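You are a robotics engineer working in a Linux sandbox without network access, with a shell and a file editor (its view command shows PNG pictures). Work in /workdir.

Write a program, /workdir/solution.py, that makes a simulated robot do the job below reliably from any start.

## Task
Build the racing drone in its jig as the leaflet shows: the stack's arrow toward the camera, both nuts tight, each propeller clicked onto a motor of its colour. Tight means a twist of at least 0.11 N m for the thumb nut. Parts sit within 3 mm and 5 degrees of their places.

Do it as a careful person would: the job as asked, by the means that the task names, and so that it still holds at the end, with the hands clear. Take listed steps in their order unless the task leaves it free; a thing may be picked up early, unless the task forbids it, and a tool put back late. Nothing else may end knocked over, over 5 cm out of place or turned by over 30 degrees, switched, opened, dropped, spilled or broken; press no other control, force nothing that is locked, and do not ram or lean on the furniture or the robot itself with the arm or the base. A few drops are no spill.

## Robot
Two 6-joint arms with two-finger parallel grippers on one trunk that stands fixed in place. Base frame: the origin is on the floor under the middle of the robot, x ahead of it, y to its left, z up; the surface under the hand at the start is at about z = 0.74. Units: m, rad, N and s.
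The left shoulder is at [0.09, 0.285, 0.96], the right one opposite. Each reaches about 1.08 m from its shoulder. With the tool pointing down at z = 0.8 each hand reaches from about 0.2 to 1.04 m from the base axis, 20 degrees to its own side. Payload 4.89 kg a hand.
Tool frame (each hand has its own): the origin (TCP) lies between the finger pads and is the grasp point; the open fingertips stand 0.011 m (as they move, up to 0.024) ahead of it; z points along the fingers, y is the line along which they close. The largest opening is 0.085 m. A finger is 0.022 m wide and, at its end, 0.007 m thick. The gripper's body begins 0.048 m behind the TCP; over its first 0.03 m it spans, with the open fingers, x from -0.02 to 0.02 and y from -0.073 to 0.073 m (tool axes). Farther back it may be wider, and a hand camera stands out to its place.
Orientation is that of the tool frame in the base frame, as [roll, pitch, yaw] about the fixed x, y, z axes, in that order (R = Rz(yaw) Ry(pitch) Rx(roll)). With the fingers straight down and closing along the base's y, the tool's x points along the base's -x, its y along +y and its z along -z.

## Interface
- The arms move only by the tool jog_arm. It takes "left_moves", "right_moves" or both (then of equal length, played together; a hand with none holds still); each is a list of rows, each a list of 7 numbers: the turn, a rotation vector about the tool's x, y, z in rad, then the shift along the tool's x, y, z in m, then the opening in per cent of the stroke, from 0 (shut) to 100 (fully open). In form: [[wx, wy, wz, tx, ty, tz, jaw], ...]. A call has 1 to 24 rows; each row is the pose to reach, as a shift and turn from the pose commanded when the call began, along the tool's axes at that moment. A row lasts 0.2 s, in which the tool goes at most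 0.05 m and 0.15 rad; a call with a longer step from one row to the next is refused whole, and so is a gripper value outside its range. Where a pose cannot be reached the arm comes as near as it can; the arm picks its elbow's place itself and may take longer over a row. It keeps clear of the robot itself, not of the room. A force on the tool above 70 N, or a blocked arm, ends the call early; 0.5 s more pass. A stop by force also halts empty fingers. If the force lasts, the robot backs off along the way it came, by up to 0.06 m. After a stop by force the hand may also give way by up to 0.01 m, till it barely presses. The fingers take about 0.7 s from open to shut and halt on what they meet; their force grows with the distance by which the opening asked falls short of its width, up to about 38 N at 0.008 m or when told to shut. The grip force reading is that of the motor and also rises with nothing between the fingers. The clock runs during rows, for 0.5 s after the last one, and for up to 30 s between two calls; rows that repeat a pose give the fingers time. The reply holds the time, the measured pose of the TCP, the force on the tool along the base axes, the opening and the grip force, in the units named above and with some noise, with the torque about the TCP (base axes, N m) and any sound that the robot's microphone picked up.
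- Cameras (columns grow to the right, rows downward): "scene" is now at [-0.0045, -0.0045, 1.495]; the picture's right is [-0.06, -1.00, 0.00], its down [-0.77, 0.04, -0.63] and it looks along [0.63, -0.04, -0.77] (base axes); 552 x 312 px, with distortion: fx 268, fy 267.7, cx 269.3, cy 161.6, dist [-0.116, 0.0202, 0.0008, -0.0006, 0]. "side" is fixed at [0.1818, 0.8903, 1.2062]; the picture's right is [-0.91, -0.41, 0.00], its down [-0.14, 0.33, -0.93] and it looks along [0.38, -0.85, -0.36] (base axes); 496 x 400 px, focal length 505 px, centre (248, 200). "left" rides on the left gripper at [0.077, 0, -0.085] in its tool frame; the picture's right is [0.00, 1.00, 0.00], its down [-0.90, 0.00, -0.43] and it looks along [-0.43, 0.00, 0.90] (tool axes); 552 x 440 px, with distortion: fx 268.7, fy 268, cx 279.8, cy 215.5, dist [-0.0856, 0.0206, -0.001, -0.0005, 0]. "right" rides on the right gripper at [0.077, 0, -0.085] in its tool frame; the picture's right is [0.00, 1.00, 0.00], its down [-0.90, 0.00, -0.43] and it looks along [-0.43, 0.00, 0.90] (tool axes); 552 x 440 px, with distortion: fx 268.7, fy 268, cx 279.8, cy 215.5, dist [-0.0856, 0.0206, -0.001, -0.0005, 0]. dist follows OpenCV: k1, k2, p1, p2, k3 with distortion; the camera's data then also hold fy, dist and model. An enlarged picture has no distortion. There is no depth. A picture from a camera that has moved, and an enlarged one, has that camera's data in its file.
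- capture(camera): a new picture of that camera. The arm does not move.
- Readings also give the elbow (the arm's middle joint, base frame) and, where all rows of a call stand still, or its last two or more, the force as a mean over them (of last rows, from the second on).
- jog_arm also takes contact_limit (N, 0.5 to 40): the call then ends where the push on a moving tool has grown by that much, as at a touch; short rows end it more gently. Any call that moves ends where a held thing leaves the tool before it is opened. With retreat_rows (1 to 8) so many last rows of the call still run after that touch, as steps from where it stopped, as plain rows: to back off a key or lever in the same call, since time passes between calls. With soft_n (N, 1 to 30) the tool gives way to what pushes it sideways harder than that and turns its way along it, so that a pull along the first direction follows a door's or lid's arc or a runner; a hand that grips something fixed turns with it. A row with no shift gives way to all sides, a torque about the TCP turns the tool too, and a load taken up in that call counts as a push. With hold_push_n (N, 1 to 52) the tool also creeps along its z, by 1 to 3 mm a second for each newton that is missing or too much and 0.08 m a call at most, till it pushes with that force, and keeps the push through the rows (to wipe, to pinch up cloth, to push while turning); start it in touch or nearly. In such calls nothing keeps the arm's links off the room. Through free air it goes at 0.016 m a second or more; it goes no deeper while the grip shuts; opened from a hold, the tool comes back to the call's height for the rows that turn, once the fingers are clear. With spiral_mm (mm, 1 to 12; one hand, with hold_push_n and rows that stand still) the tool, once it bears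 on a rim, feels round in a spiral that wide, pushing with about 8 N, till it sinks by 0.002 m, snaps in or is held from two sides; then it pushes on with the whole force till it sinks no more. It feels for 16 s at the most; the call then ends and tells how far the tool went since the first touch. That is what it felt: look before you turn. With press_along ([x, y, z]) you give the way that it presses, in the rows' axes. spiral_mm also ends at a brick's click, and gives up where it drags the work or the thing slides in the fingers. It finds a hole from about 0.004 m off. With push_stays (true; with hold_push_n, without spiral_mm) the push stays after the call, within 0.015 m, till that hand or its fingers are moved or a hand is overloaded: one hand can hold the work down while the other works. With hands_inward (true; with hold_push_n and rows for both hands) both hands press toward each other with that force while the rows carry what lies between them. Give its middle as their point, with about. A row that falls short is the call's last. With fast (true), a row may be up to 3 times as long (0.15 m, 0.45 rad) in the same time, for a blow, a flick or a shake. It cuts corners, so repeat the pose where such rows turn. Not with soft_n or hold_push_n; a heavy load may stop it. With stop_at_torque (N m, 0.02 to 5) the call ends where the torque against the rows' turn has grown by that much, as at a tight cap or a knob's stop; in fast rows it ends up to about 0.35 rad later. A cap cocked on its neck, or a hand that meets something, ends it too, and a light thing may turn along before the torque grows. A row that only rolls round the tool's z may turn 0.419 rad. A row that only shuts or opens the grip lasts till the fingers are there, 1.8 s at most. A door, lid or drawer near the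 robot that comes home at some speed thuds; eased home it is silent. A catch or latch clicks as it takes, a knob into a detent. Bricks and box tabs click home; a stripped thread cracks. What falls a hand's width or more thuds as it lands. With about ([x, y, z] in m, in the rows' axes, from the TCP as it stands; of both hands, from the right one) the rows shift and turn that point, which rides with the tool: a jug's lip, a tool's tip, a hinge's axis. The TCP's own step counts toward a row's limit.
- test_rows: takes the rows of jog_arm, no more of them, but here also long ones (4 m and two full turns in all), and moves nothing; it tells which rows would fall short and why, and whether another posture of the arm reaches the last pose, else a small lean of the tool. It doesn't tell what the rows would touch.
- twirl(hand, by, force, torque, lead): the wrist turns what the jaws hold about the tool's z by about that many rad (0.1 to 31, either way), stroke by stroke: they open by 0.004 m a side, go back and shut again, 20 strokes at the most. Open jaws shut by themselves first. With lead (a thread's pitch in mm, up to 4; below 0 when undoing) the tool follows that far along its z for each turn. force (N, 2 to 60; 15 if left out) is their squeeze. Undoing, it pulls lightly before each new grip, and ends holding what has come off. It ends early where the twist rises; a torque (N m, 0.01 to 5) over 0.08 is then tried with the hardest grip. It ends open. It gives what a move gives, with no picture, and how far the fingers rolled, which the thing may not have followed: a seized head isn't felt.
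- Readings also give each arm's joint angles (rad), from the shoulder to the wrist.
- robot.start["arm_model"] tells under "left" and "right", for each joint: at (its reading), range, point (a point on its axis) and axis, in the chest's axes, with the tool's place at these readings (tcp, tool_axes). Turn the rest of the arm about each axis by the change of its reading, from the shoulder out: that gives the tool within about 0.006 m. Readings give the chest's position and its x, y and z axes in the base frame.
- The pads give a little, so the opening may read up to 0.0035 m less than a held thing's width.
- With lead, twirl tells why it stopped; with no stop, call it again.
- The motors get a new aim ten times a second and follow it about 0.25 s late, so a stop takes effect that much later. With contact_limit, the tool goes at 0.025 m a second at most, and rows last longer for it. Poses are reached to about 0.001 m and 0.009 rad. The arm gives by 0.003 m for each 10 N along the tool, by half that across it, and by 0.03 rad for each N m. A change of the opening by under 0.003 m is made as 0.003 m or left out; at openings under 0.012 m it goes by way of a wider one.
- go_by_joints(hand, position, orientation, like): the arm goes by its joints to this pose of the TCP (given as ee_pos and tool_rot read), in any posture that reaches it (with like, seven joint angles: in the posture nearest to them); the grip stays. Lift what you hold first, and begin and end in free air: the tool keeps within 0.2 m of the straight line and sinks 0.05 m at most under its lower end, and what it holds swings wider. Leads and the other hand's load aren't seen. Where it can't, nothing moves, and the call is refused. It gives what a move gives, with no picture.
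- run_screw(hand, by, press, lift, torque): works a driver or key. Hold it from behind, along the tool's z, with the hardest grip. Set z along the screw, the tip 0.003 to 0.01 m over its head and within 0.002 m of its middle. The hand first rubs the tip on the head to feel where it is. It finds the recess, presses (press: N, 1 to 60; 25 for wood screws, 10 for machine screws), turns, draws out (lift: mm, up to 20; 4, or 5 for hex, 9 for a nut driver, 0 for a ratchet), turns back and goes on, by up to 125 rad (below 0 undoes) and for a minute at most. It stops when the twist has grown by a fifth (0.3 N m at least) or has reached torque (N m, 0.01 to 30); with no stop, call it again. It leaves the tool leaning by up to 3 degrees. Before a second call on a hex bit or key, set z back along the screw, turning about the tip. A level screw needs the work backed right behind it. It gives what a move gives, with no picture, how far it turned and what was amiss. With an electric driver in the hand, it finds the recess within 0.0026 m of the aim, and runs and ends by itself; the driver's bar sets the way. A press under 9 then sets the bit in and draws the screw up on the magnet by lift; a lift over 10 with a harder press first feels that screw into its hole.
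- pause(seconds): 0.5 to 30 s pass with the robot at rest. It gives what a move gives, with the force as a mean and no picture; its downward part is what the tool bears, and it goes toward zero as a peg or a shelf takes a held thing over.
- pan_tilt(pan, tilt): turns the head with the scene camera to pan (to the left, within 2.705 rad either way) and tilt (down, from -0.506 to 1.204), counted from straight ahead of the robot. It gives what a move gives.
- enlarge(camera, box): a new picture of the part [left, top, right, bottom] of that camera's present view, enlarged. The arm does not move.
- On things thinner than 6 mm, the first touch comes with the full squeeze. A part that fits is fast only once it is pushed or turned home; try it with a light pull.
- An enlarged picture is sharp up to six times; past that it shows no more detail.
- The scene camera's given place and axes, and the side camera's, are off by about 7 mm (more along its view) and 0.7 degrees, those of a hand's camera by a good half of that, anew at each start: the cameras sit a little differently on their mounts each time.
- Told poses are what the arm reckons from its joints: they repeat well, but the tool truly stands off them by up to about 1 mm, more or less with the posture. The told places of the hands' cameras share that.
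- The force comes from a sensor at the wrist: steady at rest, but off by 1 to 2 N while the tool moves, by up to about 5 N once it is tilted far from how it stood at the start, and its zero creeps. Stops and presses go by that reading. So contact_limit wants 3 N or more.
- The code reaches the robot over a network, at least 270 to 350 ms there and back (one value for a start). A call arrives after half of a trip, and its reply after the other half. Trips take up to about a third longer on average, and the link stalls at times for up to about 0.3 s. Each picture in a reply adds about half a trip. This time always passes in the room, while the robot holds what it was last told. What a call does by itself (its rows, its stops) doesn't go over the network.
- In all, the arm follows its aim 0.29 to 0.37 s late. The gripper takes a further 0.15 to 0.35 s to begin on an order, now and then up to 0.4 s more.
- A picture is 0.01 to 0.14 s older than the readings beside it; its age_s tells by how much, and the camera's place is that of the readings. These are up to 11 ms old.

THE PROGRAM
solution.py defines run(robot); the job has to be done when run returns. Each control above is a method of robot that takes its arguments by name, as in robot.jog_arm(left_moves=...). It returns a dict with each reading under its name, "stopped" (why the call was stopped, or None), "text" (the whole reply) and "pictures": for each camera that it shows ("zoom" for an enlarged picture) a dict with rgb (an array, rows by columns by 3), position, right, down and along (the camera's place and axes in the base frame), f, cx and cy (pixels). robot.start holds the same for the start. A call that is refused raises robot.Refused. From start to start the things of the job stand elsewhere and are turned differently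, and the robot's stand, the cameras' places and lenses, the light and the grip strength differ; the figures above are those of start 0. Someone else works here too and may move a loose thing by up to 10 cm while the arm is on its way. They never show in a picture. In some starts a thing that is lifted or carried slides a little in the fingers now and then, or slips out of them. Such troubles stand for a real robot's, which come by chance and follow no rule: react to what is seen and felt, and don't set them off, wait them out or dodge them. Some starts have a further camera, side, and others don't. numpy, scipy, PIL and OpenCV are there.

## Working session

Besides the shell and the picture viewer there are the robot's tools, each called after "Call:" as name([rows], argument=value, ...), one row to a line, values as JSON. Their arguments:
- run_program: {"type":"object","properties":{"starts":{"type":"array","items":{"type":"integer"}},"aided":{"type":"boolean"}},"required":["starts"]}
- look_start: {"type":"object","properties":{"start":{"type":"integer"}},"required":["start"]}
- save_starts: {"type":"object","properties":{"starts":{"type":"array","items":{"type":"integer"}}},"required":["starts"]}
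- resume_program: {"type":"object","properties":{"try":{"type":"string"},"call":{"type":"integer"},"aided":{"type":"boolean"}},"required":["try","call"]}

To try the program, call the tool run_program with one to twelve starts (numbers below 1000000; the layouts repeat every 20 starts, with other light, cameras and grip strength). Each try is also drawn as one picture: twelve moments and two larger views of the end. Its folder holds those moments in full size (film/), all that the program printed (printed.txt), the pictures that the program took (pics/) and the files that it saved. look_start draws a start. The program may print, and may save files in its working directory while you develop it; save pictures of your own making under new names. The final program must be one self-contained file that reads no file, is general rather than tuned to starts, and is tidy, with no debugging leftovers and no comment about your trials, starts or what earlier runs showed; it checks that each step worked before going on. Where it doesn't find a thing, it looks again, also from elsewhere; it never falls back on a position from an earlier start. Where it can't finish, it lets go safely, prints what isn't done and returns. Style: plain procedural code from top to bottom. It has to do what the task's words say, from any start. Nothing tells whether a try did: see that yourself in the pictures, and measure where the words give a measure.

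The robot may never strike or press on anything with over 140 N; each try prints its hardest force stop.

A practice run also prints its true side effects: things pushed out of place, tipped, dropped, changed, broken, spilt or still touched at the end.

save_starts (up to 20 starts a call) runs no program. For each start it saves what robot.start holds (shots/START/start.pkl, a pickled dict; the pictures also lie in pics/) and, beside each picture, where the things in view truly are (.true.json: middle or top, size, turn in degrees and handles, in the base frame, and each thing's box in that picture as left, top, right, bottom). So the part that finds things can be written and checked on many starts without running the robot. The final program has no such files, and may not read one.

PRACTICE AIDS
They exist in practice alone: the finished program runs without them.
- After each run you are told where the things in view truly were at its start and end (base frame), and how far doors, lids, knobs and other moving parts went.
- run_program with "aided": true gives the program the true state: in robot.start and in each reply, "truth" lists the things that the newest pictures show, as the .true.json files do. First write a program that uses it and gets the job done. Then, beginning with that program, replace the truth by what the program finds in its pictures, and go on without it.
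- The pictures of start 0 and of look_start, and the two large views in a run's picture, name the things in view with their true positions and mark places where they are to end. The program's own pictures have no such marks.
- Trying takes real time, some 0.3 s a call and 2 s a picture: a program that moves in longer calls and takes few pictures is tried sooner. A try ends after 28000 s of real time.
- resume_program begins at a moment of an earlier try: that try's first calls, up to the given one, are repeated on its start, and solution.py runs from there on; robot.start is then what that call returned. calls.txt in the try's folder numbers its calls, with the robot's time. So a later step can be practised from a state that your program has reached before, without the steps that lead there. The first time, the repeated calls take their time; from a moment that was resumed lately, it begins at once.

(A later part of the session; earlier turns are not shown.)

```bash
cd /workdir/dev; cat setup.py
```

```text
from motion import *
from scipy.optimize import least_squares
# ---------------------------------------------------------------- getting to know the bench

TABLE_HEIGHT = 0.74
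JIG_YAWS = np.radians(np.arange(-42, 43, 6))


def around(point, reach):
    return point[0] - reach, point[0] + reach, point[1] - reach, point[1] + reach


def find_bench(world, robot):
    """The rough places of the jig and the leaflet, from the head's camera."""
    picture = robot.start["pictures"]["scene"]
    for pan in (0, 0.35, -0.35, None):
        view = make_view(picture)
        jigs = find(JIG, view, TABLE_HEIGHT + JIG_THICKNESS, (0.25, 0.9, -0.45, 0.45), JIG_YAWS, 6 * MM)
        if jigs and jigs[0][0] > 0.7:
            world["jig"] = at_height(jigs[0][1], TABLE_HEIGHT + JIG_THICKNESS)
            starts = turned(jigs[0][1] @ shift(0.2, 0, -JIG_THICKNESS), np.radians(np.arange(-9, 10, 3)))
            T = search(LEAFLET, starts, [view], 0.15, 5 * MM)[0]
            T, share = refine(LEAFLET, T, [view], (1e-3, 1e-3, 0.1, 0.01, 0.01, 0.002))
            if share > 0.5:
                world["leaflet"] = at_height(T, TABLE_HEIGHT)
                return
        if pan is not None:
            robot.pan_tilt(pan=pan, tilt=0.85)
            picture = robot.capture(camera="scene")["pictures"]["scene"]
    raise Unfinished("the jig and its leaflet were not found")


def calibrate(world, hand):
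    """Look at the jig from several sides to learn how the hand's camera really sits. Returns the views."""
    rough, views, poses = world["jig"], [], []
    set_opening(hand, 0)
    for yaw, lean in ((1.3, 0), (-2.5, 0), (-0.5, 0.4), (0.4, 0), (-1.5, 0)):
        goal = (shift(*world["jig"][:3, 3]) @ turn(x=-hand["side"] * lean)
                @ tool_pose(0, 0, 0.125, hand["side"] * yaw) @ shift(x=-0.015))
        travel(world, hand, goal)
        view = look(world, hand)
        for score, T in find(JIG, view, rough[2, 3], around(rough[:3, 3], 0.06), JIG_YAWS, 4 * MM)[:1]:
            T, share = refine(JIG, T, [view], (0.03, 0.03, 0.03, 0.01, 0.01, 0.01), (5, 3, 2, 1.4, 1, 0.8))
            print("jig", hand["name"], round(score, 2), round(share, 2), untwist(T).round(4))  # dev
            if share > 0.55:
                views.append(view)
                poses.append(T)
                world["jig"] = flat(*T[:2, 3], rough[2, 3], yaw_of(T))
        if len(views) == 3:
            break
    else:
        raise Unfinished("the jig could not be measured")
    corners = np.array([(0.1 * sx, 0.1 * sy, 0) for sx, sy in CORNERS])

    def misfit(v):
        pixels = [project({**view, "T": view["told"] @ twist(v[:6])}, apply(flat(*v[6:8], rough[2, 3], v[8]), corners))
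                  - project(view, apply(T, corners)) for view, T in zip(views, poses)]
        return np.r_[np.ravel(pixels) / 0.3, v[:3] / 0.01, v[3:6] / 0.004]

    fit = least_squares(misfit, np.r_[np.zeros(6), world["jig"][:2, 3], yaw_of(world["jig"])], x_scale=MM)
    hand["fix"], world["jig"] = twist(fit.x[:6]), flat(*fit.x[6:8], rough[2, 3], fit.x[8])
    print("fix", (fit.x * 1000).round(2), "rms", fit.fun[:-6].std().round(2))  # dev
    for view in views:
        view["T"] = view["told"] @ hand["fix"]
    return views


def sweep(world, hand, places):
    """Wide views from above these places, given in the jig's frame for the left hand and mirrored for the right."""
    views = []
    set_opening(hand, 0)
    for x, y in places:
        goal = tool_pose(*apply(world["jig"], (x, hand["side"] * y, 0.23)), 0)
        while crowding(hand, goal) > 0.02:
            goal = shift(x=0.01) @ goal
        travel(world, hand, goal)
        views.append(look(world, hand))
    return views


COUNTS = {"red arm": 2, "blue arm": 2, "mid plate": 1, "stack": 1, "camera": 1, "top plate": 1, "nut": 2,
          "red propeller": 2, "blue propeller": 2}
SWEEP = [(0.13, 0.27), (-0.1, 0.27), (-0.1, 0.05), (0.1, 0.05), (0.15, 0.42), (-0.05, 0.42)]
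WORK_AREA = [(-0.3, -0.56, 0), (0.33, 0.56, 0)]
STAND_HEIGHTS = {"mid plate": 9 * MM, "top plate": 12 * MM, "red propeller": 16 * MM, "blue propeller": 16 * MM}


def seen_area(world, view, level):
    """The part of the bench that a wide view shows at this level."""
    width, height = view["rgb"].shape[1::-1]
    seen = on_plane(view, [(0, 0), (width, 0), (0, 0.7 * height), (width, 0.7 * height)], level)
    low, high = np.clip([seen.min(0), seen.max(0)], *(world["jig"][:3, 3] + np.array(WORK_AREA)))
    return low[0], high[0], low[1], high[1]


def distinct(part, poses, apart):
    """The poses without those that have their core near that of an earlier one."""
    kept = []
    for T in poses:
        if all(np.linalg.norm(core_of(part, T) - core_of(part, other)) > apart for other in kept):
            kept.append(T)
    return kept


def survey(world):
    """Measure both hands' cameras, then list all the loose parts."""
    views = []
    for name in ("right", "left"):
        hand = use(world, name)
        views += calibrate(world, hand) + sweep(world, hand, SWEEP[:2])
    world["leaflet"], _ = refine(LEAFLET, world["leaflet"], views, (1e-3, 1e-3, 0.03, 0.015, 0.015, 1e-3), (10, 6, 3, 2))
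    world["parts"].append({"kind": "bottom plate", "sort": "base", "model": BOTTOM, "T": world["jig"], "placed": True})
    for kind, count in COUNTS.items():
        level = table_level(world) + STAND_HEIGHTS.get(kind, 0)
        found = [item for view in views for item in find(MODELS[kind], view, level, seen_area(world, view, level))]
        poses = [at_height(T, level) for score, T in sorted(found, key=lambda item: -item[0]) if score > 0.55]
        poses = distinct(new_part(kind, None), poses, 0.016)[:count]
        print("seen", kind, [T[:2, 3].round(3).tolist() for T in poses], sorted(round(float(s), 2) for s, _ in found)[-5:])  # dev
        world["parts"] += [new_part(kind, T) for T in poses + [None] * (count - len(poses))]
        if kind in STAND_HEIGHTS:
            world["stands"] += [apply(T, MODELS[kind]["edges"][::3, :3]) for T in poses]
        if kind == "top plate":
            world["stands"] += [apply(T @ shift(y=-np.sign(T[0, 1]) * y), MODELS[kind]["edges"][::3, :3])
                                for T in poses for y in (0.045, 0.085)]
```

```bash
cd /workdir/dev; cat geo.py
```

```text
import cv2
import numpy as np
from scipy.spatial.transform import Rotation

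MM = 0.001
UP = (0, 0, 1)


# ---------------------------------------------------------------- poses (4 x 4 matrices)

def shift(x=0.0, y=0.0, z=0.0):
    T = np.eye(4)
    T[:3, 3] = x, y, z
    return T


def twist(v):
    """Pose from a rotation vector v[:3] and a shift v[3:]."""
    T = shift(*v[3:])
    T[:3, :3] = cv2.Rodrigues(np.array(v[:3], float))[0]
    return T


def untwist(T):
    return np.r_[Rotation.from_matrix(T[:3, :3]).as_rotvec(), T[:3, 3]]


def turn(x=0.0, y=0.0, z=0.0):
    return twist([x, y, z, 0, 0, 0])


def flat(x, y, z, yaw):
    return shift(x, y, z) @ turn(z=yaw)


def turned(T, angles):
    return [T @ turn(z=angle) for angle in angles]


def at_height(T, z):
    return shift(z=z - T[2, 3]) @ T


def inv(T):
    return np.linalg.inv(T)


def apply(T, points):
    return np.asarray(points, float) @ T[:3, :3].T + T[:3, 3]


def wrap(angle):
    return (angle + np.pi) % (2 * np.pi) - np.pi


def yaw_of(T):
    return np.arctan2(T[1, 0] - T[0, 1], T[0, 0] + T[1, 1])


def tilt_of(T):
    return np.arccos(np.clip(T[2, 2], -1, 1))


# ---------------------------------------------------------------- wire models (drawn in mm)

def new_model():
    return {"edges": [], "rods": [], "solids": [], "spots": []}


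def ring(x, y, r, n=24):
    a = (np.arange(n) + 0.5) * 2 * np.pi / n
    return np.c_[x + r * np.cos(a), y + r * np.sin(a)]


def rectangle(x0, x1, y0, y1, r=0.0):
    corners = [(x1 - r, y1 - r), (x0 + r, y1 - r), (x0 + r, y0 + r), (x1 - r, y0 + r)]
    if r == 0:
        return np.array(corners, float)
    return np.array([(x + r * np.cos(a), y + r * np.sin(a)) for k, (x, y) in enumerate(corners)
                     for a in (k + np.linspace(0, 1, 5)) * np.pi / 2])


def add_line(model, a, b, face1, face2, step):
    """Sample points of a straight edge; it shows where one of its two faces does."""
    a, b = np.array(a, float), np.array(b, float)
    length = np.linalg.norm(b - a)
    n = max(1, round(length / step))
    for s in (np.arange(n) + 0.5) / n:
        model["edges"].append(np.r_[(a + s * (b - a)) * MM, (b - a) / length, face1, face2])


def sides_of(outline):
    for a, b in zip(outline, np.roll(outline, -1, axis=0)):
        out = np.array([b[1] - a[1], a[0] - b[0], 0.0])
        yield a, b, out / np.linalg.norm(out)


def add_mark(model, outline, z, step=1.5):
    """An outline on a top face: a print or the rim of a hole."""
    for a, b, _ in sides_of(outline):
        add_line(model, [*a, z], [*b, z], UP, UP, step)


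def add_solid(model, outline, z0, z1):
    """A convex prism that hides what lies behind it."""
    planes = [[*out, out[:2] @ a * MM] for a, _, out in sides_of(outline)]
    model["solids"].append(np.array(planes + [[0, 0, 1, z1 * MM], [0, 0, -1, -z0 * MM]]))


def add_prism(model, outline, z0, z1, step=1.5, foot=True, solid=True):
    for a, b, out in sides_of(outline):
        add_line(model, [*a, z1], [*b, z1], UP, out, step)
        if foot:
            add_line(model, [*a, z0], [*b, z0], (0, 0, -1), out, step)
    if solid:
        add_solid(model, outline, z0, z1)


def add_rod(model, x, y, r, z0, z1, step=1.5):
    """The two flanks of an upright cylinder."""
    n = max(1, round((z1 - z0) / step))
    for s in (np.arange(n) + 0.5) / n:
        model["rods"].append(np.array([x, y, z0 + s * (z1 - z0), r]) * MM)


def add_cylinder(model, x, y, r, z0, z1, n=32, foot=True):
    add_prism(model, ring(x, y, r, n), z0, z1, 9, foot, False)
    add_rod(model, x, y, r, z0, z1)
    add_solid(model, ring(x, y, r, 10), z0, z1)


def add_pin(model, x, y, r, z0, z1, tip, cone):
    add_rod(model, x, y, r, z0, z1 - cone)
    add_mark(model, ring(x, y, tip, 10), z1, 9)
    add_solid(model, ring(x, y, r, 8), z0, z1 - cone)


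def add_spots(model, colour, points, z):
    """A group of points that all show one colour."""
    model["spots"].append((colour, np.array([(x, y, z) for x, y in points]) * MM))


def finish(model):
    return {**model, "edges": np.reshape(model["edges"], (-1, 12)), "rods": np.reshape(model["rods"], (-1, 4))}


# ---------------------------------------------------------------- pictures

def project(view, points):
    c = apply(inv(view["T"]), points)
    x, y = c[..., 0] / np.maximum(c[..., 2], 1e-3), c[..., 1] / np.maximum(c[..., 2], 1e-3)
    k1, k2, p1, p2 = view["dist"][:4]
    r2 = np.minimum(x * x + y * y, 4.0)
    k = 1 + k1 * r2 + k2 * r2 * r2
    u = x * k + 2 * p1 * x * y + p2 * (r2 + 2 * x * x)
    v = y * k + 2 * p2 * x * y + p1 * (r2 + 2 * y * y)
    return np.stack([view["K"][0, 0] * u + view["K"][0, 2], view["K"][1, 1] * v + view["K"][1, 2]], -1)


def on_plane(view, pixels, z):
    """Where the rays through these pixels meet the level z."""
    xy = cv2.undistortPoints(np.array(pixels, float).reshape(-1, 1, 2), view["K"], view["dist"]).reshape(-1, 2)
    rays = np.c_[xy, np.ones(len(xy))] @ view["T"][:3, :3].T
    eye = view["T"][:3, 3]
    return eye + rays * ((z - eye[2]) / np.minimum(rays[:, 2], -1e-3))[:, None]


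def hidden(eye, points, solids, margin):
    """Which points lie behind one of the convex solids, each grown by margin."""
    gone = np.zeros(len(points), bool)
    for planes in solids:
        room = planes[:, 3] + margin - planes[:, :3] @ eye
        rate = (points - eye) @ planes[:, :3].T
        t = room / np.where(np.abs(rate) < 1e-12, 1e-12, rate)
        enter = np.where(rate < -1e-12, t, 0).max(1)
        leave = np.where(rate < -1e-12, 1, t).min(1)
        gone |= np.maximum(enter, 0) < np.minimum(leave, 1)
    return gone


def covered(view, points, blockers=(), margin=0.3 * MM):
    """Which points the view's own blockers, or these further ones, keep out of its sight."""
    gone = np.zeros(len(points), bool)
    for solids, place in list(blockers) + view["blockers"]:
        gone |= hidden(apply(inv(place), view["T"][:3, 3]), apply(inv(place), points), solids, margin)
    return gone


def visible_edges(model, T, view, blockers=(), most=5000):
    """Points and directions, in the model's frame, of its edges that this view can see."""
    eye = apply(inv(T), view["T"][:3, 3])
    edges, rods = model["edges"], model["rods"]
    sight = eye - edges[:, :3]
    sight /= np.linalg.norm(sight, axis=1, keepdims=True)
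    edges = edges[np.maximum((sight * edges[:, 6:9]).sum(1), (sight * edges[:, 9:]).sum(1)) > 0.12]
    points, along = [edges[:, :3]], [edges[:, 3:6]]
    sight = eye - rods[:, :3]
    reach = np.linalg.norm(sight[:, :2], axis=1)
    aslant = reach > np.maximum(0.15 * np.abs(sight[:, 2]), 1.5 * rods[:, 3])
    for side in (-1, 1):
        a = np.arctan2(sight[aslant, 1], sight[aslant, 0]) + side * np.arccos(rods[aslant, 3] / reach[aslant])
        points.append(rods[aslant, :3] + rods[aslant, 3:] * np.c_[np.cos(a), np.sin(a), 0 * a])
        along.append(np.tile([0.0, 0.0, 1.0], (len(a), 1)))
    stride = max(1, sum(map(len, points)) // most)
    points, along = np.vstack(points)[::stride], np.vstack(along)[::stride]
    world = apply(T, points)
    pixels = project(view, world)
    keep = ((pixels > 4) & (pixels < np.array(view["rgb"].shape[1::-1]) - 5)).all(1)
    keep &= ~hidden(eye, points, model["solids"], -0.2 * MM) & ~covered(view, world, blockers)
    return points[keep], along[keep]


def edge_pixels(view, T, points, along):
    """The edges in the picture: their pixels and unit normals."""
    pixels = project(view, apply(T, points))
    d = project(view, apply(T, points + along * 0.1 * MM)) - pixels
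    return pixels, np.c_[-d[:, 1], d[:, 0]] / (np.linalg.norm(d, axis=1, keepdims=True) + 1e-9)


def edge_steps(view, pixels, normals, reach):
    """Colour steps across each edge within reach pixels: their offsets and strengths (0 where none)."""
    s = np.arange(-reach - 1.5, reach + 1.6, 0.5)
    profile = 0
    for aside in (-1.0, 0.0, 1.0):
        at = pixels[:, None] + normals[:, None] * s[None, :, None] + aside * normals[:, None, ::-1] * (1, -1)
        profile = profile + cv2.remap(view["image"], at.astype(np.float32), None, cv2.INTER_LINEAR,
                                      borderMode=cv2.BORDER_REPLICATE) / 3
    step = np.sqrt(((profile[:, 4:] - profile[:, :-4]) ** 2).mean(2))
    before, here, after = step[:, :-2], step[:, 1:-1], step[:, 2:]
    peak = (here >= before) & (here > after)
    offset = s[3:-3] + 0.25 * (before - after) / np.minimum(before - 2 * here + after, -1e-6) * peak
    return offset, np.where(peak, here, 0)


def match_edges(view, pixels, normals, spread):
    """For each edge point the likeliest colour step: its offset and a weight from 0 to 1."""
    offset, strength = edge_steps(view, pixels, normals, np.ceil(2.5 * spread))
    clear = strength ** 2 / (strength ** 2 + view["grain"] ** 2) * (strength > 0.5 * view["grain"])
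    liking = clear * (strength / (strength.max(1, keepdims=True) + 1e-6)) ** 0.7 * np.exp(-0.5 * (offset / spread) ** 2)
    best = np.arange(len(pixels)), liking.argmax(1)
    return offset[best], clear[best]


def make_view(picture, fix=np.eye(4), blockers=()):
    told = shift(*picture["position"])
    told[:3, :3] = Rotation.from_matrix(np.c_[picture["right"], picture["down"], picture["along"]]).as_matrix()
    K = np.array([[picture["f"], 0, picture["cx"] - 0.5], [0, picture.get("fy", picture["f"]), picture["cy"] - 0.5], [0, 0, 1]])
    image = cv2.GaussianBlur(255 * (picture["rgb"].astype(np.float32) / 255) ** 0.65, (0, 0), 0.6)
    grain = 4 + 3 * np.median(np.abs(image[:, 2:] - image[:, :-2]))
    return {"rgb": picture["rgb"], "image": image, "grain": grain, "told": told, "T": told @ fix, "K": K,
            "dist": np.array(picture.get("dist", np.zeros(5)), float), "blockers": list(blockers), "masks": {}}


def slope_maps(view, blur):
    """Gradient direction (as a doubled angle) and saturating strength of the picture at this blur."""
    image = cv2.GaussianBlur(view["image"], (0, 0), blur)
    gx, gy = cv2.Sobel(image, -1, 1, 0) / 4, cv2.Sobel(image, -1, 0, 1) / 4
    c, s, power = (gx * gx - gy * gy).mean(2), (2 * gx * gy).mean(2), (gx * gx + gy * gy).mean(2)
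    size = np.sqrt(power) + 1e-6
    gain = size / (size + 2.5 * view["grain"] / (1 + blur)) / (power + 1e-6)
    return c * gain, s * gain


def search(model, starts, views, reach, step, blockers=(), keep=1):
    """Slide each start pose over a level grid; returns the poses whose edges agree best with the views."""
    scales = [view["K"][0, 0] / np.linalg.norm(starts[0][:3, 3] - view["T"][:3, 3]) for view in views]
    maps = [slope_maps(view, max(0.5, 0.45 * step * scale)) for view, scale in zip(views, scales)]
    axis = np.arange(-round(reach / step), round(reach / step) + 1) * step
    grid = np.array([(x, y, 0) for x in axis for y in axis])
    found = []
    for T in starts:
        total, count = np.zeros(len(grid)), 10
        for view, (cos2, sin2) in zip(views, maps):
            points, along = visible_edges(model, T, view, blockers, 250)
            if len(points):
                _, n = edge_pixels(view, T, points, along)
                at = project(view, apply(T, points)[None] + grid[:, None]).astype(np.float32)
                agree = (cv2.remap(cos2, at, None, cv2.INTER_LINEAR) * (n[:, 0] ** 2 - n[:, 1] ** 2)
                         + cv2.remap(sin2, at, None, cv2.INTER_LINEAR) * 2 * n[:, 0] * n[:, 1])
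                total, count = total + np.maximum(agree, -0.1).sum(1), count + len(points)
        found.append((total.max() / count, shift(*grid[total.argmax()]) @ T))
    return [T for _, T in sorted(found, key=lambda item: -item[0])[:keep]]


def refine(model, T, views, slack, spreads=(3, 2, 1.4, 1, 1), blockers=()):
    """Fit the model's pose to the edges in the views.

    slack is how far the pose may plausibly differ from T (rad and m, in the model's axes).
    Returns the pose and the share of its visible edges that were found.
    """
    prior = T
    stiff = np.diag(1 / np.array(slack, float) ** 2)
    nudges = [twist(v) for v in np.eye(6) * 1e-5]
    share = 0.0
    for spread in spreads:
        seen = [(view, *visible_edges(model, T, view, blockers)) for view in views]
        seen = [item for item in seen if len(item[1])]
        count = sum(len(item[1]) for item in seen)
        if count < 12:
            return T, 0.0
        for _ in range(3):
            H, g, hits = stiff.copy(), -stiff @ untwist(inv(prior) @ T), 0.0
            for view, points, along in seen:
                pixels, normals = edge_pixels(view, T, points, along)
                unit = max(1, 0.25 * MM * view["K"][0, 0] / np.linalg.norm(apply(T, points[0]) - view["T"][:3, 3]))
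                offset, clear = match_edges(view, pixels, normals, spread * unit)
                J = np.stack([((project(view, apply(T @ d, points)) - pixels) * normals).sum(1) for d in nudges], 1) / 1e-5
                weight = clear / (1 + (offset / (0.7 * spread * unit)) ** 2) ** 2 / (spread * unit) ** 2
                H += J.T @ (J * weight[:, None])
                g += J.T @ (weight * offset)
                hits += ((np.abs(offset) < unit) & (clear > 0.4)).sum()
            T = T @ twist(np.linalg.solve(H, g))
            share = hits / count
    return T, share
```

```bash
cd /workdir/dev; cat parts.py vision.py
```

```text
from geo import *
# ---------------------------------------------------------------- the things (z = 0 is the underside)

CORNERS = [(1, 1), (-1, 1), (-1, -1), (1, -1)]
DIAGONAL = np.sqrt(0.5)


def jig_model():
    """Here z = 0 is the board's top, and the drone's nose points along -x."""
    m = new_model()
    add_prism(m, rectangle(-119.1, 119.1, -119.1, 119.1), -12, 0, 6, foot=False)
    add_mark(m, rectangle(-111.6, -100.4, -28, 28), 0.1, 3)
    for sx, sy in CORNERS:
        add_cylinder(m, sx * 90.5, sy * 90.5, 14, 0, 3)
        add_mark(m, ring(sx * 40, sy * 108, 4.1, 12), 0.2, 9)
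        bracket = np.array([(52, 36.9), (52, 29.45), (69.4, 29.45), (69.4, 17.15), (76.9, 17.15), (76.9, 36.9)])
        add_prism(m, (bracket * (sx, sy) - (3, 0))[::sx * sy], 0, 5.8, 2, solid=False)
        for xs, ys in (((52, 76.9), (29.45, 36.9)), ((69.4, 76.9), (17.15, 36.9))):
            add_solid(m, rectangle(*sorted(np.multiply(xs, sx) - 3), *sorted(np.multiply(ys, sy))), 0, 5.8)
    add_spots(m, "wood", [(x, y) for x in (-100, -50, 0, 50, 100) for y in (-105, -55, 55, 105) if abs(x * y) < 9000], 0)
    add_spots(m, "not wood", [(x, y) for x in (-50, -25, 0, 25, 45) for y in (-15, 15)], 3)
    add_spots(m, "not wood", [p for s in (-135, 135) for t in (-90, -30, 30, 90) for p in ((s, t), (t, s))], 0)
    return finish(m)


def bottom_model():
    m = new_model()
    add_prism(m, rectangle(-72, 66, -29, 29, 5), 0, 2.9, 2)
    add_solid(m, rectangle(-77, -72, -13, 13), 0, 6)
    for x in (-40, 40):
        add_pin(m, x, 0, 2.4, 5, 49, 1.6, 1.5)
    for sx, sy in CORNERS:
        for radius, height in ((16, 8.7), (35, 15)):
            add_pin(m, sx * DIAGONAL * radius, sy * DIAGONAL * radius, 2, 2.9, height, 0.86, 2)
    return finish(m)


def arm_model(colour):
    """x runs from the drone's middle out to the motor."""
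    m = new_model()
    half = [(10.5, 6.5), (11.5, 7.5), (44, 7.5), (56, 6), (106, 6), (119, 14), (134, 14), (144, 5)]
    add_prism(m, np.array([(x, -y) for x, y in half] + half[::-1]), 0, 6, solid=False)
    add_solid(m, rectangle(10.5, 120, -6, 6), 0, 6)
    add_solid(m, rectangle(10.5, 48, -7.5, 7.5), 0, 6)
    add_solid(m, ring(128, 0, 14, 8), 0, 9)
    add_prism(m, rectangle(72.2, 86.2, -6.1, 6.1), 0, 7, foot=False)
    for x in (16, 35):
        add_mark(m, ring(x, 0, 2.4, 16), 6, 9)
    add_cylinder(m, 128, 0, 14, 8.9, 22.45, 40)
    add_mark(m, ring(128, 0, 12.5, 40), 23.9, 9)
    for k in range(6):
        add_mark(m, rectangle(6.85, 11.3, -2.15, 2.15) @ turn(z=k * np.pi / 3)[:2, :2] + (128, 0), 24, 2.2)
    add_cylinder(m, 128, 0, 5.6, 23.9, 25, 20, foot=False)
    add_pin(m, 128, 0, 2.5, 25, 33, 1.35, 2)
    add_spots(m, colour, ring(128, 0, 11, 8), 21)
    add_spots(m, "dark", [(x, 0) for x in range(16, 100, 11)], 6)
    add_spots(m, "not dark", [(x, y) for x in (20, 45, 70) for y in (-16, 16)] + [(0, 0)], 6)
    return finish(m)


def mid_model():
    m = new_model()
    add_prism(m, rectangle(-72, 65.95, -28.95, 28.95, 4.8), 0, 2.8, 2)
    for x in (-40, 40):
        add_cylinder(m, x, 0, 5.5, 2.8, 28.9, 24)
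        add_mark(m, ring(x, 0, 2.9, 16), 28.9, 9)
    for sx, sy in CORNERS:
        add_mark(m, ring(sx * DIAGONAL * 35, sy * DIAGONAL * 35, 3, 12), 2.8, 9)
        add_pin(m, sx * 15.25, sy * 15.25, 1.5, 2.8, 18.9, 0.64, 2)
    add_mark(m, rectangle(-69.15, -50.1, -11.45, 11.45), 2.8)
    for a, b, z in (((-68.5, -14.05), (-50, -14.05), 13.8), ((-68.5, 14.05), (-50, 14.05), 13.8),
                    ((-47.4, -14), (-47.4, 14), 13.8), ((-71.5, -14), (-71.5, 14), 7.5)):
        add_line(m, (*a, z), (*b, z), UP, UP, 1.5)
    for *wall, z in ((-69, -50, -14, -11.8, 12), (-69, -50, 11.8, 14, 12), (-49.7, -47.5, -14, 14, 12),
                     (-71.5, -69.5, -14, 14, 7)):
        add_solid(m, rectangle(*wall), 2.8, z)
    add_spots(m, "purple", [*ring(-40, 0, 4, 4), *ring(40, 0, 4, 4)], 27)
    add_spots(m, "orange", [(x, y) for x in (-67, -59, -51) for y in (-13, 13)] + [(-49, 0)], 11)
    add_spots(m, "dark", [(x, y) for x in (-35, 0, 30, 58) for y in (-22, 22)], 3)
    return finish(m)


def add_arrow(m):
    half = [(-6.95, 8.12), (-6.95, 3.04), (4.05, 3.04)]
    add_mark(m, np.array([(-17.12, 0)] + [(x, -y) for x, y in half] + half[::-1]), 10.1)
    return m


def stack_model(upright=True):
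    """The arrow points along -x. The underside is plain."""
    m = new_model()
    board = rectangle(-19.5, 19.5, -19.5, 19.5, 2.9)
    add_prism(m, board, *((8.5, 10.1) if upright else (9.8, 11.4)))
    add_prism(m, board, 0.2, 1.6, foot=False)
    add_solid(m, rectangle(-16, 16, -16, 16), 0, 9)
    for sx, sy in CORNERS:
        add_cylinder(m, sx * 15.25, sy * 15.25, 3.45, 10.1, 11.6, 16, foot=False)
        add_mark(m, ring(sx * 15.25, sy * 15.25, 1.9, 12), 11.6, 9)
    add_spots(m, "green", [(x, y) for x in (-15, 0, 7, 15) for y in (-9, 9)], 10)
    if upright:
        add_prism(add_arrow(m), rectangle(7.2, 17, -5, 5), 10.1, 11.25, foot=False)
        add_spots(m, "white", [(-12, 0), (-9, -2), (-9, 2), (-4, 0), (1, 0)], 10)
    else:
        add_spots(m, "not green", [p for s in (-25, 25) for t in (-14, 14) for p in ((s, t), (t, s))], 10)
    return finish(m)


def camera_model():
    """The lens points along -x."""
    m = new_model()
    add_prism(m, rectangle(-9, 9, -11, 11), 0, 22, foot=False)
    add_solid(m, rectangle(-18, -9, -5, 5), 9, 19)
    for sx, sy in CORNERS:
        add_line(m, [sx * 9, sy * 11, 0], [sx * 9, sy * 11, 22], (sx, 0, 0), (0, sy, 0), 1.5)
    for x, facing in ((-12.1, 1), (-18, -1)):
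        for a, b, out in sides_of(ring(0, 14, 7, 24)):
            add_line(m, [x, *a], [x, *b], (facing, 0, 0), (0, out[0], out[1]), 9)
    for side in (-1, 1):
        for a, b, _ in sides_of(ring(0, 14, 1.4, 8)):
            add_line(m, [a[0], 11.5 * side, a[1]], [b[0], 11.5 * side, b[1]], (0, side, 0), (0, side, 0), 9)
    add_spots(m, "white", [(x, y) for x in (-6, 0, 6) for y in (-8, 0, 8)], 22)
    add_spots(m, "dark", [(-15.5, y) for y in (-4, 0, 4)], 18)
    add_spots(m, "not white", [(x, y) for x in (-13, 14) for y in (-8, 8)] + [(0, -16), (0, 16)], 22)
    return finish(m)


def camera_spots(up):
    """The colours that the camera shows from above while this axis of it points up."""
    a, b = [axis for axis in np.eye(3) if abs(axis @ up) < 0.5]
    half, middle, lens = np.array([9, 11, 11]), np.array([0, 0, 11]), np.array([-15.5, 0, 14])
    face = [middle + half * (up + 0.7 * (i * a + j * b)) for i in (-1, 0, 1) for j in (-1, 0, 1)]
    spots = [("white", [p for p in face if up[0] > -0.5 or np.linalg.norm((p - lens)[1:]) > 8]),
             ("not white", [middle + half * up + (half + 5) * side * axis for axis in (a, b) for side in (-1, 1)]),
             ("dark", [lens - 5.5 * b, lens + 5.5 * b])]
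    return [(colour, np.array(points) * MM) for colour, points in spots[:2 if up[0] > 0.5 else 3]]


def add_pad(m):
    add_prism(m, rectangle(-18.9, 18.9, -15.9, 15.9), 2.4, 4.4, 2, foot=False)
    return m


def top_model(upright=True):
    m = add_pad(new_model()) if upright else new_model()
    add_prism(m, rectangle(-66, 66, -21.9, 21.9, 6.6), 0, 2.4, 2)
    for x in (-40, 40):
        add_mark(m, ring(x, 0, 3, 16), 2.4, 9)
    add_spots(m, "dark", [(x, y) for x in (-60, -45, -28, 28, 45, 60) for y in (-16, 16)], 2)
    add_spots(m, "not dark", [(x, y) for x in (-58, -20, 20, 58) for y in (-29, 29)] + [(-74, 0), (74, 0)], 2)
    return finish(m)


def nut_model():
    m = new_model()
    add_cylinder(m, 0, 0, 8.85, 0, 11.4, 32)
    add_mark(m, ring(0, 0, 8.45, 32), 12, 9)
    add_mark(m, ring(0, 0, 2.85, 32), 12, 9)
    add_solid(m, ring(0, 0, 8.35, 10), 11, 12)
    add_spots(m, "gold", ring(0, 0, 6, 8), 10)
    add_spots(m, "not gold", ring(0, 0, 17, 8), 6)
    return finish(m)


def propeller_model(colour):
    """The blades lie along x; red and blue ones are twisted opposite ways."""
    m = new_model()
    add_cylinder(m, 0, 0, 7.3, 0, 10, 40, foot=False)
    add_mark(m, ring(0, 0, 2.8, 20), 10, 9)
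    stations = [(9, 2.9, 0.7), (14, 3.9, 1.6), (20, 5.1, 1.9), (28, 6.7, 2.2), (36, 7.1, 2.4), (44, 6.6, 1.9),
                (52, 5.3, 1.4), (58, 4, 1), (62, 2, 0.5)]
    pitch = 1 if colour == "red" else -1
    for side, rim in CORNERS:
        points = [(side * r, side * rim * pitch * chord, 5.3 + rim * rise) for r, chord, rise in stations]
            add_line(m, a, b, UP, UP, 4)
    add_solid(m, np.array([(-63, 0), (-40, -4), (40, -4), (63, 0), (40, 4), (-40, 4)]), 4.5, 6)
    add_spots(m, colour, [(side * r, 0) for side in (-1, 1) for r in (6, 18, 30, 42, 54)], 5)
    add_spots(m, "not " + colour, [(x, y) for x in (-35, 0, 35) for y in (-15, 15)] + [(-71, 0), (71, 0)], 5)
    return finish(m)


def leaflet_model():
    """A board that leans back along x from the middle of its foot. The room behind it is out of bounds."""
    m = new_model()
    up, face = np.array([0.454, 0, 0.891]), np.array([-0.891, 0, 0.454])
    for height in (0, 95, 182, 297):
        add_line(m, height * up - (0, 210, 0), height * up + (0, 210, 0), face, face, 8 if height in (0, 297) else 30)
    for y in (-210, 210):
        add_line(m, (0, y, 0), 297 * up + (0, y, 0), face, face, 6)
    add_solid(m, rectangle(0, 193, -210, 210), 0, 266)
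    m["solids"][0] = np.vstack([m["solids"][0], [*face, 0]])
    m["solids"].append(np.array([[-1, 0, 0, -0.22]]))
    return finish(m)


JIG, BOTTOM, LEAFLET = jig_model(), bottom_model(), leaflet_model()
MODELS = {"red arm": arm_model("red"), "blue arm": arm_model("blue"), "mid plate": mid_model(), "stack": stack_model(),
          "camera": camera_model(), "top plate": top_model(), "nut": nut_model(),
          "red propeller": propeller_model("red"), "blue propeller": propeller_model("blue")}
UNDERSIDES = {"stack": [stack_model(False)], "top plate": [top_model(False)]}
UPPER_MARKS = {"stack": finish(add_arrow(new_model())), "top plate": finish(add_pad(new_model()))}


def grips(spots, yaws, tip, width, cost=0.0, leans=(0,)):
    """Grips from above: at these places along x and yaws and leans of the hand, with the fingertips at this height."""
    return [(x, yaw, lean, tip, width, cost + 0.3 * k + abs(lean) / 12)
            for k, x in enumerate(spots) for yaw in yaws for lean in leans]


def pinches(place, yaws, width, depth):
    """Level closing lines through this place, round which the hand may lean; the fingertips pass it by depth."""
    return [(place, (0, 0, yaw), width, depth) for yaw in yaws]


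# How each sort of part is handled, in mm and degrees of its own frame.
#   core: the middle of its most telling piece       lies: the turns about x and y at which it can lie fallen over
#   grips: for setting it on its seat                pinches: for standing it up or moving it within reach
#   copies: how many yaws of it fit its seat         holes: what has to line up
#   entry: how far over its seat it meets its pins   rest: how far over its seat it stops until it is fastened
#   sight: where in the tool's frame its seat shows past it          crown: where a fingertip can press it
#   passing: for turning it over: the giver's fingertip height and width, and how far beside and past them the taker grips
HANDLING = {
    "arm": dict(core=(128, 0, 16), lies=((90, 0), (-90, 0), (140, 0), (-140, 0)),
                grips=grips((85, 91, 96), (0,), 1, 12) + grips((85, 91, 96), (180,), 1, 12, 1.5),
                pinches=pinches((128, 0, 19), (0, 45, 90, 135), 28, 5) + pinches((95, 0, 3), (0,), 12, 2)
                + pinches((66, 0, 3), (0,), 12, 2) + pinches((30, 0, 3), (0,), 15, 2)
                + [((x, 0, 3), (90, 0, 0), 6, 2) for x in (95, 60)],
                copies=1, holes=((16, 0), (35, 0)), entry=12.1, rest=0, sight=(55, 28), crown=(60, 0, 6)),
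    "mid plate": dict(core=(0, 0, 2), lies=(),
                      grips=grips((0, -5, 5), (0, 180), -3.5, 58) + grips((40,), (0,), 9, 11, 1.5)
                      + grips((40,), (90, 270), 9, 11, 2) + grips((40,), (180,), 9, 11, 3)
                      + grips((20, -20, 36, -36, 52), (0, 180), -3.5, 58, 7),
                      pinches=pinches((40, 0, 21), (0, 45, 90, 135), 11, 6) + pinches((-40, 0, 23), (0,), 11, 5),
                      copies=1, holes=((-40, 0), (40, 0)), entry=40.1, rest=0, sight=(60, 58), crown=(0, 0, 2.8)),
    "stack": dict(core=(0, 0, 8), lies=(), grips=grips((0, -4, 4), (0, 180), 1.5, 39), pinches=pinches((0, 0, 6), (0, 90), 39, 4),
                  copies=1, holes=((-15, -15), (15, 15)), entry=16.1, rest=0, sight=(55, 10), crown=(0, 0, 11),
                  passing=(6, 39, 0, 0)),
    "camera": dict(core=(0, 0, 11), lies=((90, 0), (-90, 0), (0, 90), (0, -90), (180, 0)), grips=grips((-3,), (0, 180), 13, 22),
                   pinches=pinches((0, 0, 11), (0,), 22, 2) + pinches((-4.5, 0, 12), (90,), 27, 2),
                   copies=1, holes=((-9, -11), (9, 11)), entry=11, rest=0, sight=(50, 10), crown=(-4, 0, 22)),
    "top plate": dict(core=(0, 0, 2), lies=(),
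                      grips=grips((0, -10, 10), (0, 180), -3, 44) + grips((0,), (0, 180), -1, 32, 5)
                      + [way for side in (1, -1) for yaw, cost in ((90 - 90 * side, 2), (90 + 90 * side, 4))
                         for way in grips(side * np.array([24, 38, 52]), (yaw,), -3, 44, cost)],
                      pinches=[], copies=2, holes=((-40, 0), (40, 0)), entry=11.2, rest=0, sight=(60, 50), crown=(0, 0, 4.4),
                      passing=(-3, 44, 32, 9)),
    "nut": dict(core=(0, 0, 6), lies=((90, 0),), grips=grips((0,), range(0, 360, 30), 5, 17.6),
                pinches=pinches((0, 0, 6), (0, 45, 90, 135), 17.6, 1),
                copies=12, holes=((0, 0),), entry=8.8, rest=6.5, sight=(35, 10), crown=(0, 0, 12), passing=(6.6, 17.6, 0, 0)),
    "propeller": dict(core=(0, 0, 5), lies=((50, 0), (-50, 0), (90, 0)),
                      grips=grips((0,), (0, 180), 1.5, 15, leans=(0, 15, -15, 28, -28)),
                      pinches=[((x, 0, 5), (roll, 0, 0), width, 4) for x in (0, 7, -7)
                               for roll, width in ((0, 15), (30, 17.5), (-30, 17.5), (60, 16), (-60, 16), (90, 10))],
                      copies=2, holes=((0, 0),), entry=8, rest=2.5, sight=(35, 28), crown=(0, 0, 10), passing=(5.6, 15, 0, 0)),
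}


def new_part(kind, T):
    """T is None while the part's place is not known at all; it is sure once seen, and fresh if just seen from near."""
    sort = kind.removeprefix("red ").removeprefix("blue ")
    return {"kind": kind, "sort": sort, "model": MODELS[kind], **HANDLING[sort], "T": T, "sure": T is not None,
            "fresh": False, "misses": [], "upside down": False, "fastened": False, "placed": False}


def core_of(part, T):
    return apply(T, np.multiply(part["core"], MM))


def holes_of(part, T):
    return apply(T, [(x * MM, y * MM, 0) for x, y in part["holes"]])


def outline(part, T):
    return apply(T, part["model"]["edges"][::3, :3])


def lowest_of(part, T):
    return np.vstack([outline(part, T), holes_of(part, T)])[:, 2].min()


def alike(part, T):
    """The poses in which the part looks and fits the same as at T."""
    return turned(T, np.arange(part["copies"]) * 2 * np.pi / part["copies"])


def lies_of(part):
    return [turn(*np.radians(lie)) for lie in ((0, 0), *part["lies"])]


def spots_at(part, T):
    """The colours that tell the part at this pose. Of most fallen parts, only the main one does."""
    if part["sort"] == "camera":
        return camera_spots(max((lie[2, :3] for lie in lies_of(part)), key=lambda up: up @ T[2, :3]))
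    return part["model"]["spots"][:1 if tilt_of(T) > 0.6 else None]


def guises(part):
    """Level sets of colour spots to search for."""
    if part["sort"] != "camera":
        return [part["model"]] + UNDERSIDES.get(part["sort"], [])
    on_back = shift(-0.011, 0, 0.009) @ turn(y=np.pi / 2)
    return [part["model"], {"spots": [(colour, apply(on_back, points)) for colour, points in spots_at(part, on_back)]}]
from parts import *
# ---------------------------------------------------------------- finding things

HUES = {"red": (2, 16, 0.35), "blue": (213, 25, 0.35), "green": (130, 50, 0.2), "purple": (280, 35, 0.25),
        "orange": (24, 10, 0.55), "gold": (42, 12, 0.55), "wood": (38, 16, 0.2)}
YAWS = np.radians(np.arange(0, 360, 6))


def ramp(x, low, high):
    return np.clip((x - low) / (high - low), 0, 1)


def colour_map(view, colour):
    """How well each pixel shows this colour, from 0 to 1."""
    if colour.startswith("not "):
        return 1 - colour_map(view, colour[4:])
    if "hsv" not in view:
        image = cv2.GaussianBlur(view["rgb"].astype(np.float32), (0, 0), 0.6) + 1
        high, low = image.max(2), image.min(2)
        greyness = (high - low) / high + (high < 0.8 * np.median(high))
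        white = np.median(image[greyness <= np.percentile(greyness, 30)], axis=0)
        gain = white.mean() / white
        view["hsv"] = cv2.split(cv2.cvtColor(image * np.where(image > 250, gain.max(), gain), cv2.COLOR_RGB2HSV))
        small = cv2.resize(np.minimum(view["hsv"][2], 255).astype(np.uint8), None, fx=0.25, fy=0.25)
        view["ground"] = cv2.resize(cv2.medianBlur(small, 31), high.shape[::-1]) + np.float32(1)
    hue, saturation, value = view["hsv"]
    if colour == "dark":
        return ramp(value / np.maximum(view["ground"], 0.7 * np.median(view["ground"])), 0.8, 0.5) * ramp(saturation, 0.6, 0.4)
    if colour == "white":
        return ramp(value / view["ground"], 1.0, 1.15) * ramp(saturation, 0.3, 0.15)
    centre, width, least = HUES[colour]
    return (ramp(np.abs((hue - centre + 180) % 360 - 180), 1.3 * width, 0.7 * width)
            * ramp(saturation, least - 0.1, least + 0.1) * ramp(value * saturation, 8, 20) * view["masks"].get(colour, 1))


def colour_score(model, T, view):
    """How well the model's spots show their colours at this pose."""
    means = [cv2.remap(colour_map(view, colour), project(view, apply(T, points))[None].astype(np.float32), None,
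                       cv2.INTER_LINEAR).mean() for colour, points in model["spots"]]
    return np.prod(np.add(means, 0.05) / 1.05) ** (1 / len(means))


def in_sight(model, T, view):
    """The share of the model's edges that the view's blockers leave in sight."""
    return len(visible_edges(model, T, view)[0]) / (len(visible_edges(model, T, {**view, "blockers": []})[0]) + 1)


def candidates(model, view, level, area, yaws=YAWS, cell=2 * MM, least=0.45):
    """Level poses within area (x0, x1, y0, y1) at which the model's spots show their colours, best first."""
    rim = int(max(np.linalg.norm(points[:, :2], axis=1).max() for _, points in model["spots"]) / cell) + 2
    xs, ys = [np.arange(low - rim * cell, high + rim * cell, cell) for low, high in (area[:2], area[2:])]
    grid = np.stack(np.meshgrid(xs, ys, 0.0, indexing="ij"), -1)[:, :, 0]
    nx, ny = len(xs) - 2 * rim, len(ys) - 2 * rim
    blur = max(0.3, 0.4 * cell * view["K"][0, 0] / (view["T"][2, 3] - level))
    plans = [cv2.remap(cv2.GaussianBlur(colour_map(view, colour), (0, 0), blur),
                       project(view, grid + (0, 0, level + points[0, 2])).astype(np.float32), None, cv2.INTER_LINEAR)
             for colour, points in model["spots"]]
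    best, best_yaw = np.zeros((nx, ny), np.float32), np.zeros((nx, ny))
    for yaw in yaws:
        score = 1
        for plan, (_, points) in zip(plans, model["spots"]):
            steps = np.round(apply(turn(z=yaw), points)[:, :2] / cell).astype(int) + rim
            score = score * (sum(plan[i:i + nx, j:j + ny] for i, j in steps) / len(steps) + 0.05) / 1.05
        best_yaw[score > best] = yaw
        best = np.maximum(best, score)
    best **= 1 / len(plans)
    likely = best > least
    best[likely] *= ~covered(view, grid[rim:rim + nx, rim:rim + ny][likely] + (0, 0, level), margin=3 * MM)
    found = []
    while len(found) < 6 and best.max() > least:
        i, j = np.unravel_index(best.argmax(), best.shape)
        found.append(flat(xs[i + rim], ys[j + rim], level, best_yaw[i, j]))
        cv2.circle(best, (int(j), int(i)), 10, 0, -1)
    return found


def find(model, view, level, area, yaws=YAWS, cell=2 * MM):
    """The model's likely level poses in one view, as (score, pose) pairs; scores run from 0 to 1."""
    found = []
    for T in candidates(model, view, level, area, yaws, cell):
        if in_sight(model, T, view) > 0.6:
            T = search(model, turned(T, (-0.1, -0.05, 0, 0.05, 0.1)), [view], 3 * cell, cell / 2)[0]
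            T, share = refine(model, T, [view], (1e-3, 1e-3, 0.1, 0.01, 0.01, 0.002), (1.5, 1))
            found.append((np.sqrt(share * colour_score(model, T, view)), T))
    return sorted(found, key=lambda item: -item[0])


def measure(model, starts, views, reach, slack, blockers=()):
    """The best fit to be had near any of these poses: the pose and the share of its edges that were found."""
    near = search(model, starts, views, reach, max(reach / 6, 0.5 * MM), blockers, keep=4)
    return max((refine(model, T, views, slack, blockers=blockers) for T in [starts[0]] + near), key=lambda fit: fit[1])
```

```bash
cd /workdir/dev; cat lg.sh sm.sh pics.py t10.py; cat ../runs/019_start70/trace.txt | cut -c1-200 | head -60; ls ../runs/019_start70 ../runs/019_start70/pics
```

```text
#!/bin/bash
# lg.sh run from to
awk -v a=${2:-0} -v b=${3:-99999} '{ if (match($0,/\[[0-9]+/)) n=substr($0,RSTART+1,RLENGTH-1)+0; if (n>=a && n<=b) print }' /workdir/runs/$1/trace.txt | grep -v "force on the tool changed\|jog_arm: stops so far: [0-9]*, the hardest at [0-9]* N$" | sed 's/  */ /g; s/; the commanded pose is now the measured one//' | cut -c1-${4:-160}
#!/bin/bash
# compact event list of a run
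grep -h "DROPPED\|SLIPPED\|GONE\|done:\|Not fin\|passed its\|NO WAY" /workdir/runs/$1/trace.txt | sed -E 's/^\[([0-9]+)[^]]*\] +/\1:/; s/ (sight_seat|line_up).*//; s/(SLIPPED|GONE) ([a-z ]+) \[.*/\1 \2/; s/DROPPED/D/; s/done: /+/; s/Not finished.*/END/; s/jog_arm.*limit at/HIT/; s/\(the read.*//; s/propeller/prop/; s/ plate//' | tr '\n' ' '; echo
from rp import *
L=loadlog(sys.argv[1]); ims=[]
for n in map(int,sys.argv[3:]):
    while not L[n][2].get('pictures'): n-=1
    im=list(L[n][2]['pictures'].values())[0]['rgb'].copy(); cv2.putText(im,str(n),(4,20),0,0.7,(255,255,0),2); ims.append(im)
save(ims,'/tmp/m1.png',int(sys.argv[2]))
# offline check of locate on the fallen camera
from rp import *
import build as B, time, re
B.build(['geo','parts','vision','motion','setup','seek','pick','job'],False,'/tmp/sol_final.py')
G={}; exec(open('/tmp/sol_final.py').read(),G); globals().update({k:v for k,v in G.items() if not k.startswith('__')})
def mkworld(run,L):
    r=Fake(L); world={"hands": {name: new_hand(r, name) for name in ("left", "right")},'parts':[],'stands':[],'bumps':0}
    find_bench(world,r)
    fx=[np.array(l.split('[')[2].split(']')[0].split(),float)/1000 for l in open(f'/workdir/runs/{run}/trace.txt') if '] fix' in l]
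    for n,f in zip(('right','left'),fx): world['hands'][n]['fix']=twist(f[:6]); world['jig']=flat(*f[6:8],0.752,f[8])
    return world
def getview(world,L,n):
    name,kw,rep=L[n]; h=world['hands'][kw['camera']]; v=make_view(list(rep['pictures'].values())[0],h['fix'])
    v['tool']=v['told']@inv(h['mount']); v['blockers']=[(hand_solids(rep.get(h['name']+'_opening',0)),v['tool']),(LEAFLET['solids'],world['leaflet'])]; return v
if __name__=='__main__':
  for run,cases in (('012_start10',[((114,116),(0.545,0.295)),((134,136),(0.5625,0.283)),((139,141),(0.5625,0.283)),((204,206),(0.75,-0.19)),((152,),None)]),('012_start6',[((38,40),0),((43,45),0),((78,80),0),((94,96),0),((58,60),0)]),('012_start0',[((89,),None)])):
    L=loadlog(run); w=mkworld(run,L)
    for ns,tg in cases:
        vs=[getview(w,L,n) for n in ns]; p=new_part('camera',None); t=time.time()
        if tg is None:
            hs=hunches(w,p,vs,seen_area(w,vs[0],0.74),(0.003,0.018),0.5); print(run,ns,'hunches',[(T[:3,3].round(3).tolist(),round(float(max(colour_score(g,T,vs[0]) for g in guises(p))),2)) for T in hs[:5]]); continue
        if tg==0: tg=(vs[0]['tool']@shift(0.03,-0.03))[:2,3]
        fits=[]
        for h in hunches(w,p,vs,around(tg,0.09),np.arange(0,0.06,0.008))[:1]: fits+=fit_freely(w,p,h,vs,[(0,0)])
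        print(run,ns,[(round(float(s),2),T[2,:3].round(1).tolist(),round(float(lowest_of(p,T)),3)) for s,T in fits],round(time.time()-t))
[3 8s] jig right 0.55 0.93 [ 0.0057 -0.0041 -0.0036  0.5759 -0.1299  0.7619]
[6 17s] jig right 0.57 0.88 [-0.0091 -0.0054 -0.0051  0.582  -0.1392  0.7622]
[8 22s] jig right 0.5 0.82 [-0.0036  0.0095  0.0003  0.572  -0.1417  0.76  ]
[8 22s] fix [  -8.16   -1.58   -3.28    0.16   -0.6    11.19  577.42 -135.63   -1.75] rms 0.8
[15 36s] jig left 0.46 0.33 [-0.0154  0.0547  0.0128  0.5708 -0.1307  0.7501]
[18 45s] jig left 0.53 0.32 [-0.0034 -0.0125 -0.0023  0.5762 -0.1339  0.7554]
[20 50s] jig left 0.48 0.83 [ 0.0056  0.0024  0.0009  0.5743 -0.1277  0.76  ]
[22 54s] jig left 0.39 0.51 [ 0.0199 -0.0015 -0.003   0.5719 -0.1352  0.7594]
[24 59s] jig left 0.45 0.86 [ 0.005  -0.0045  0.0017  0.5794 -0.1302  0.7622]
[24 59s] Not finished: the jig could not be measured. Still to fit: all parts.
../runs/019_start70:
calls.txt
film
film.png
log.pkl
pics
printed.txt
solution.py
trace.txt

../runs/019_start70/pics:
000_left.json
000_left.png
000_right.json
000_right.png
000_scene.json
000_scene.png
000_side.json
000_side.png
004_right.json
004_right.png
008_right.json
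008_right.png
011_right.json
011_right.png
013_right.json
013_right.png
016_right.json
016_right.png
020_left.json
020_left.png
024_left.json
024_left.png
027_left.json
027_left.png
029_left.json
029_left.png
032_left.json
032_left.png
```

```bash
cd /workdir/dev; python3 pics.py 019_start70 3 3 6 8 15 18 20 22 24; cat rp.py; cat ../runs/019_start70/printed.txt | head -30
```

```text
from dbg import *
import importlib.util,sys
def loadlog(run):
    L=pickle.load(open(f'/workdir/runs/{run}/log.pkl','rb'))
    for _,_,rep in L:
        for p in (rep.get('pictures') or {}).values():
            if p['rgb'].ndim<3: p['rgb']=cv2.imdecode(p['rgb'],1)
    return L
class Done(Exception): pass
class Fake:
    class Refused(Exception): pass
    def __init__(s,L): s.L=L; s.start=L[0][2]; s.n=0
    def __getattr__(s,name):
        if name.startswith('__'): raise AttributeError
        def call(**kw):
            s.n+=1
            if s.n>=len(s.L): raise Done('end of log')
            if s.L[s.n][0]!=name: raise Done(f'call {s.n}: {name} vs logged {s.L[s.n][0]}')
            return s.L[s.n][2]
        return call
Not finished: the jig could not be measured. Still to fit: all parts.
real 113 cpu 7 sim 65.0 calls 25
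```

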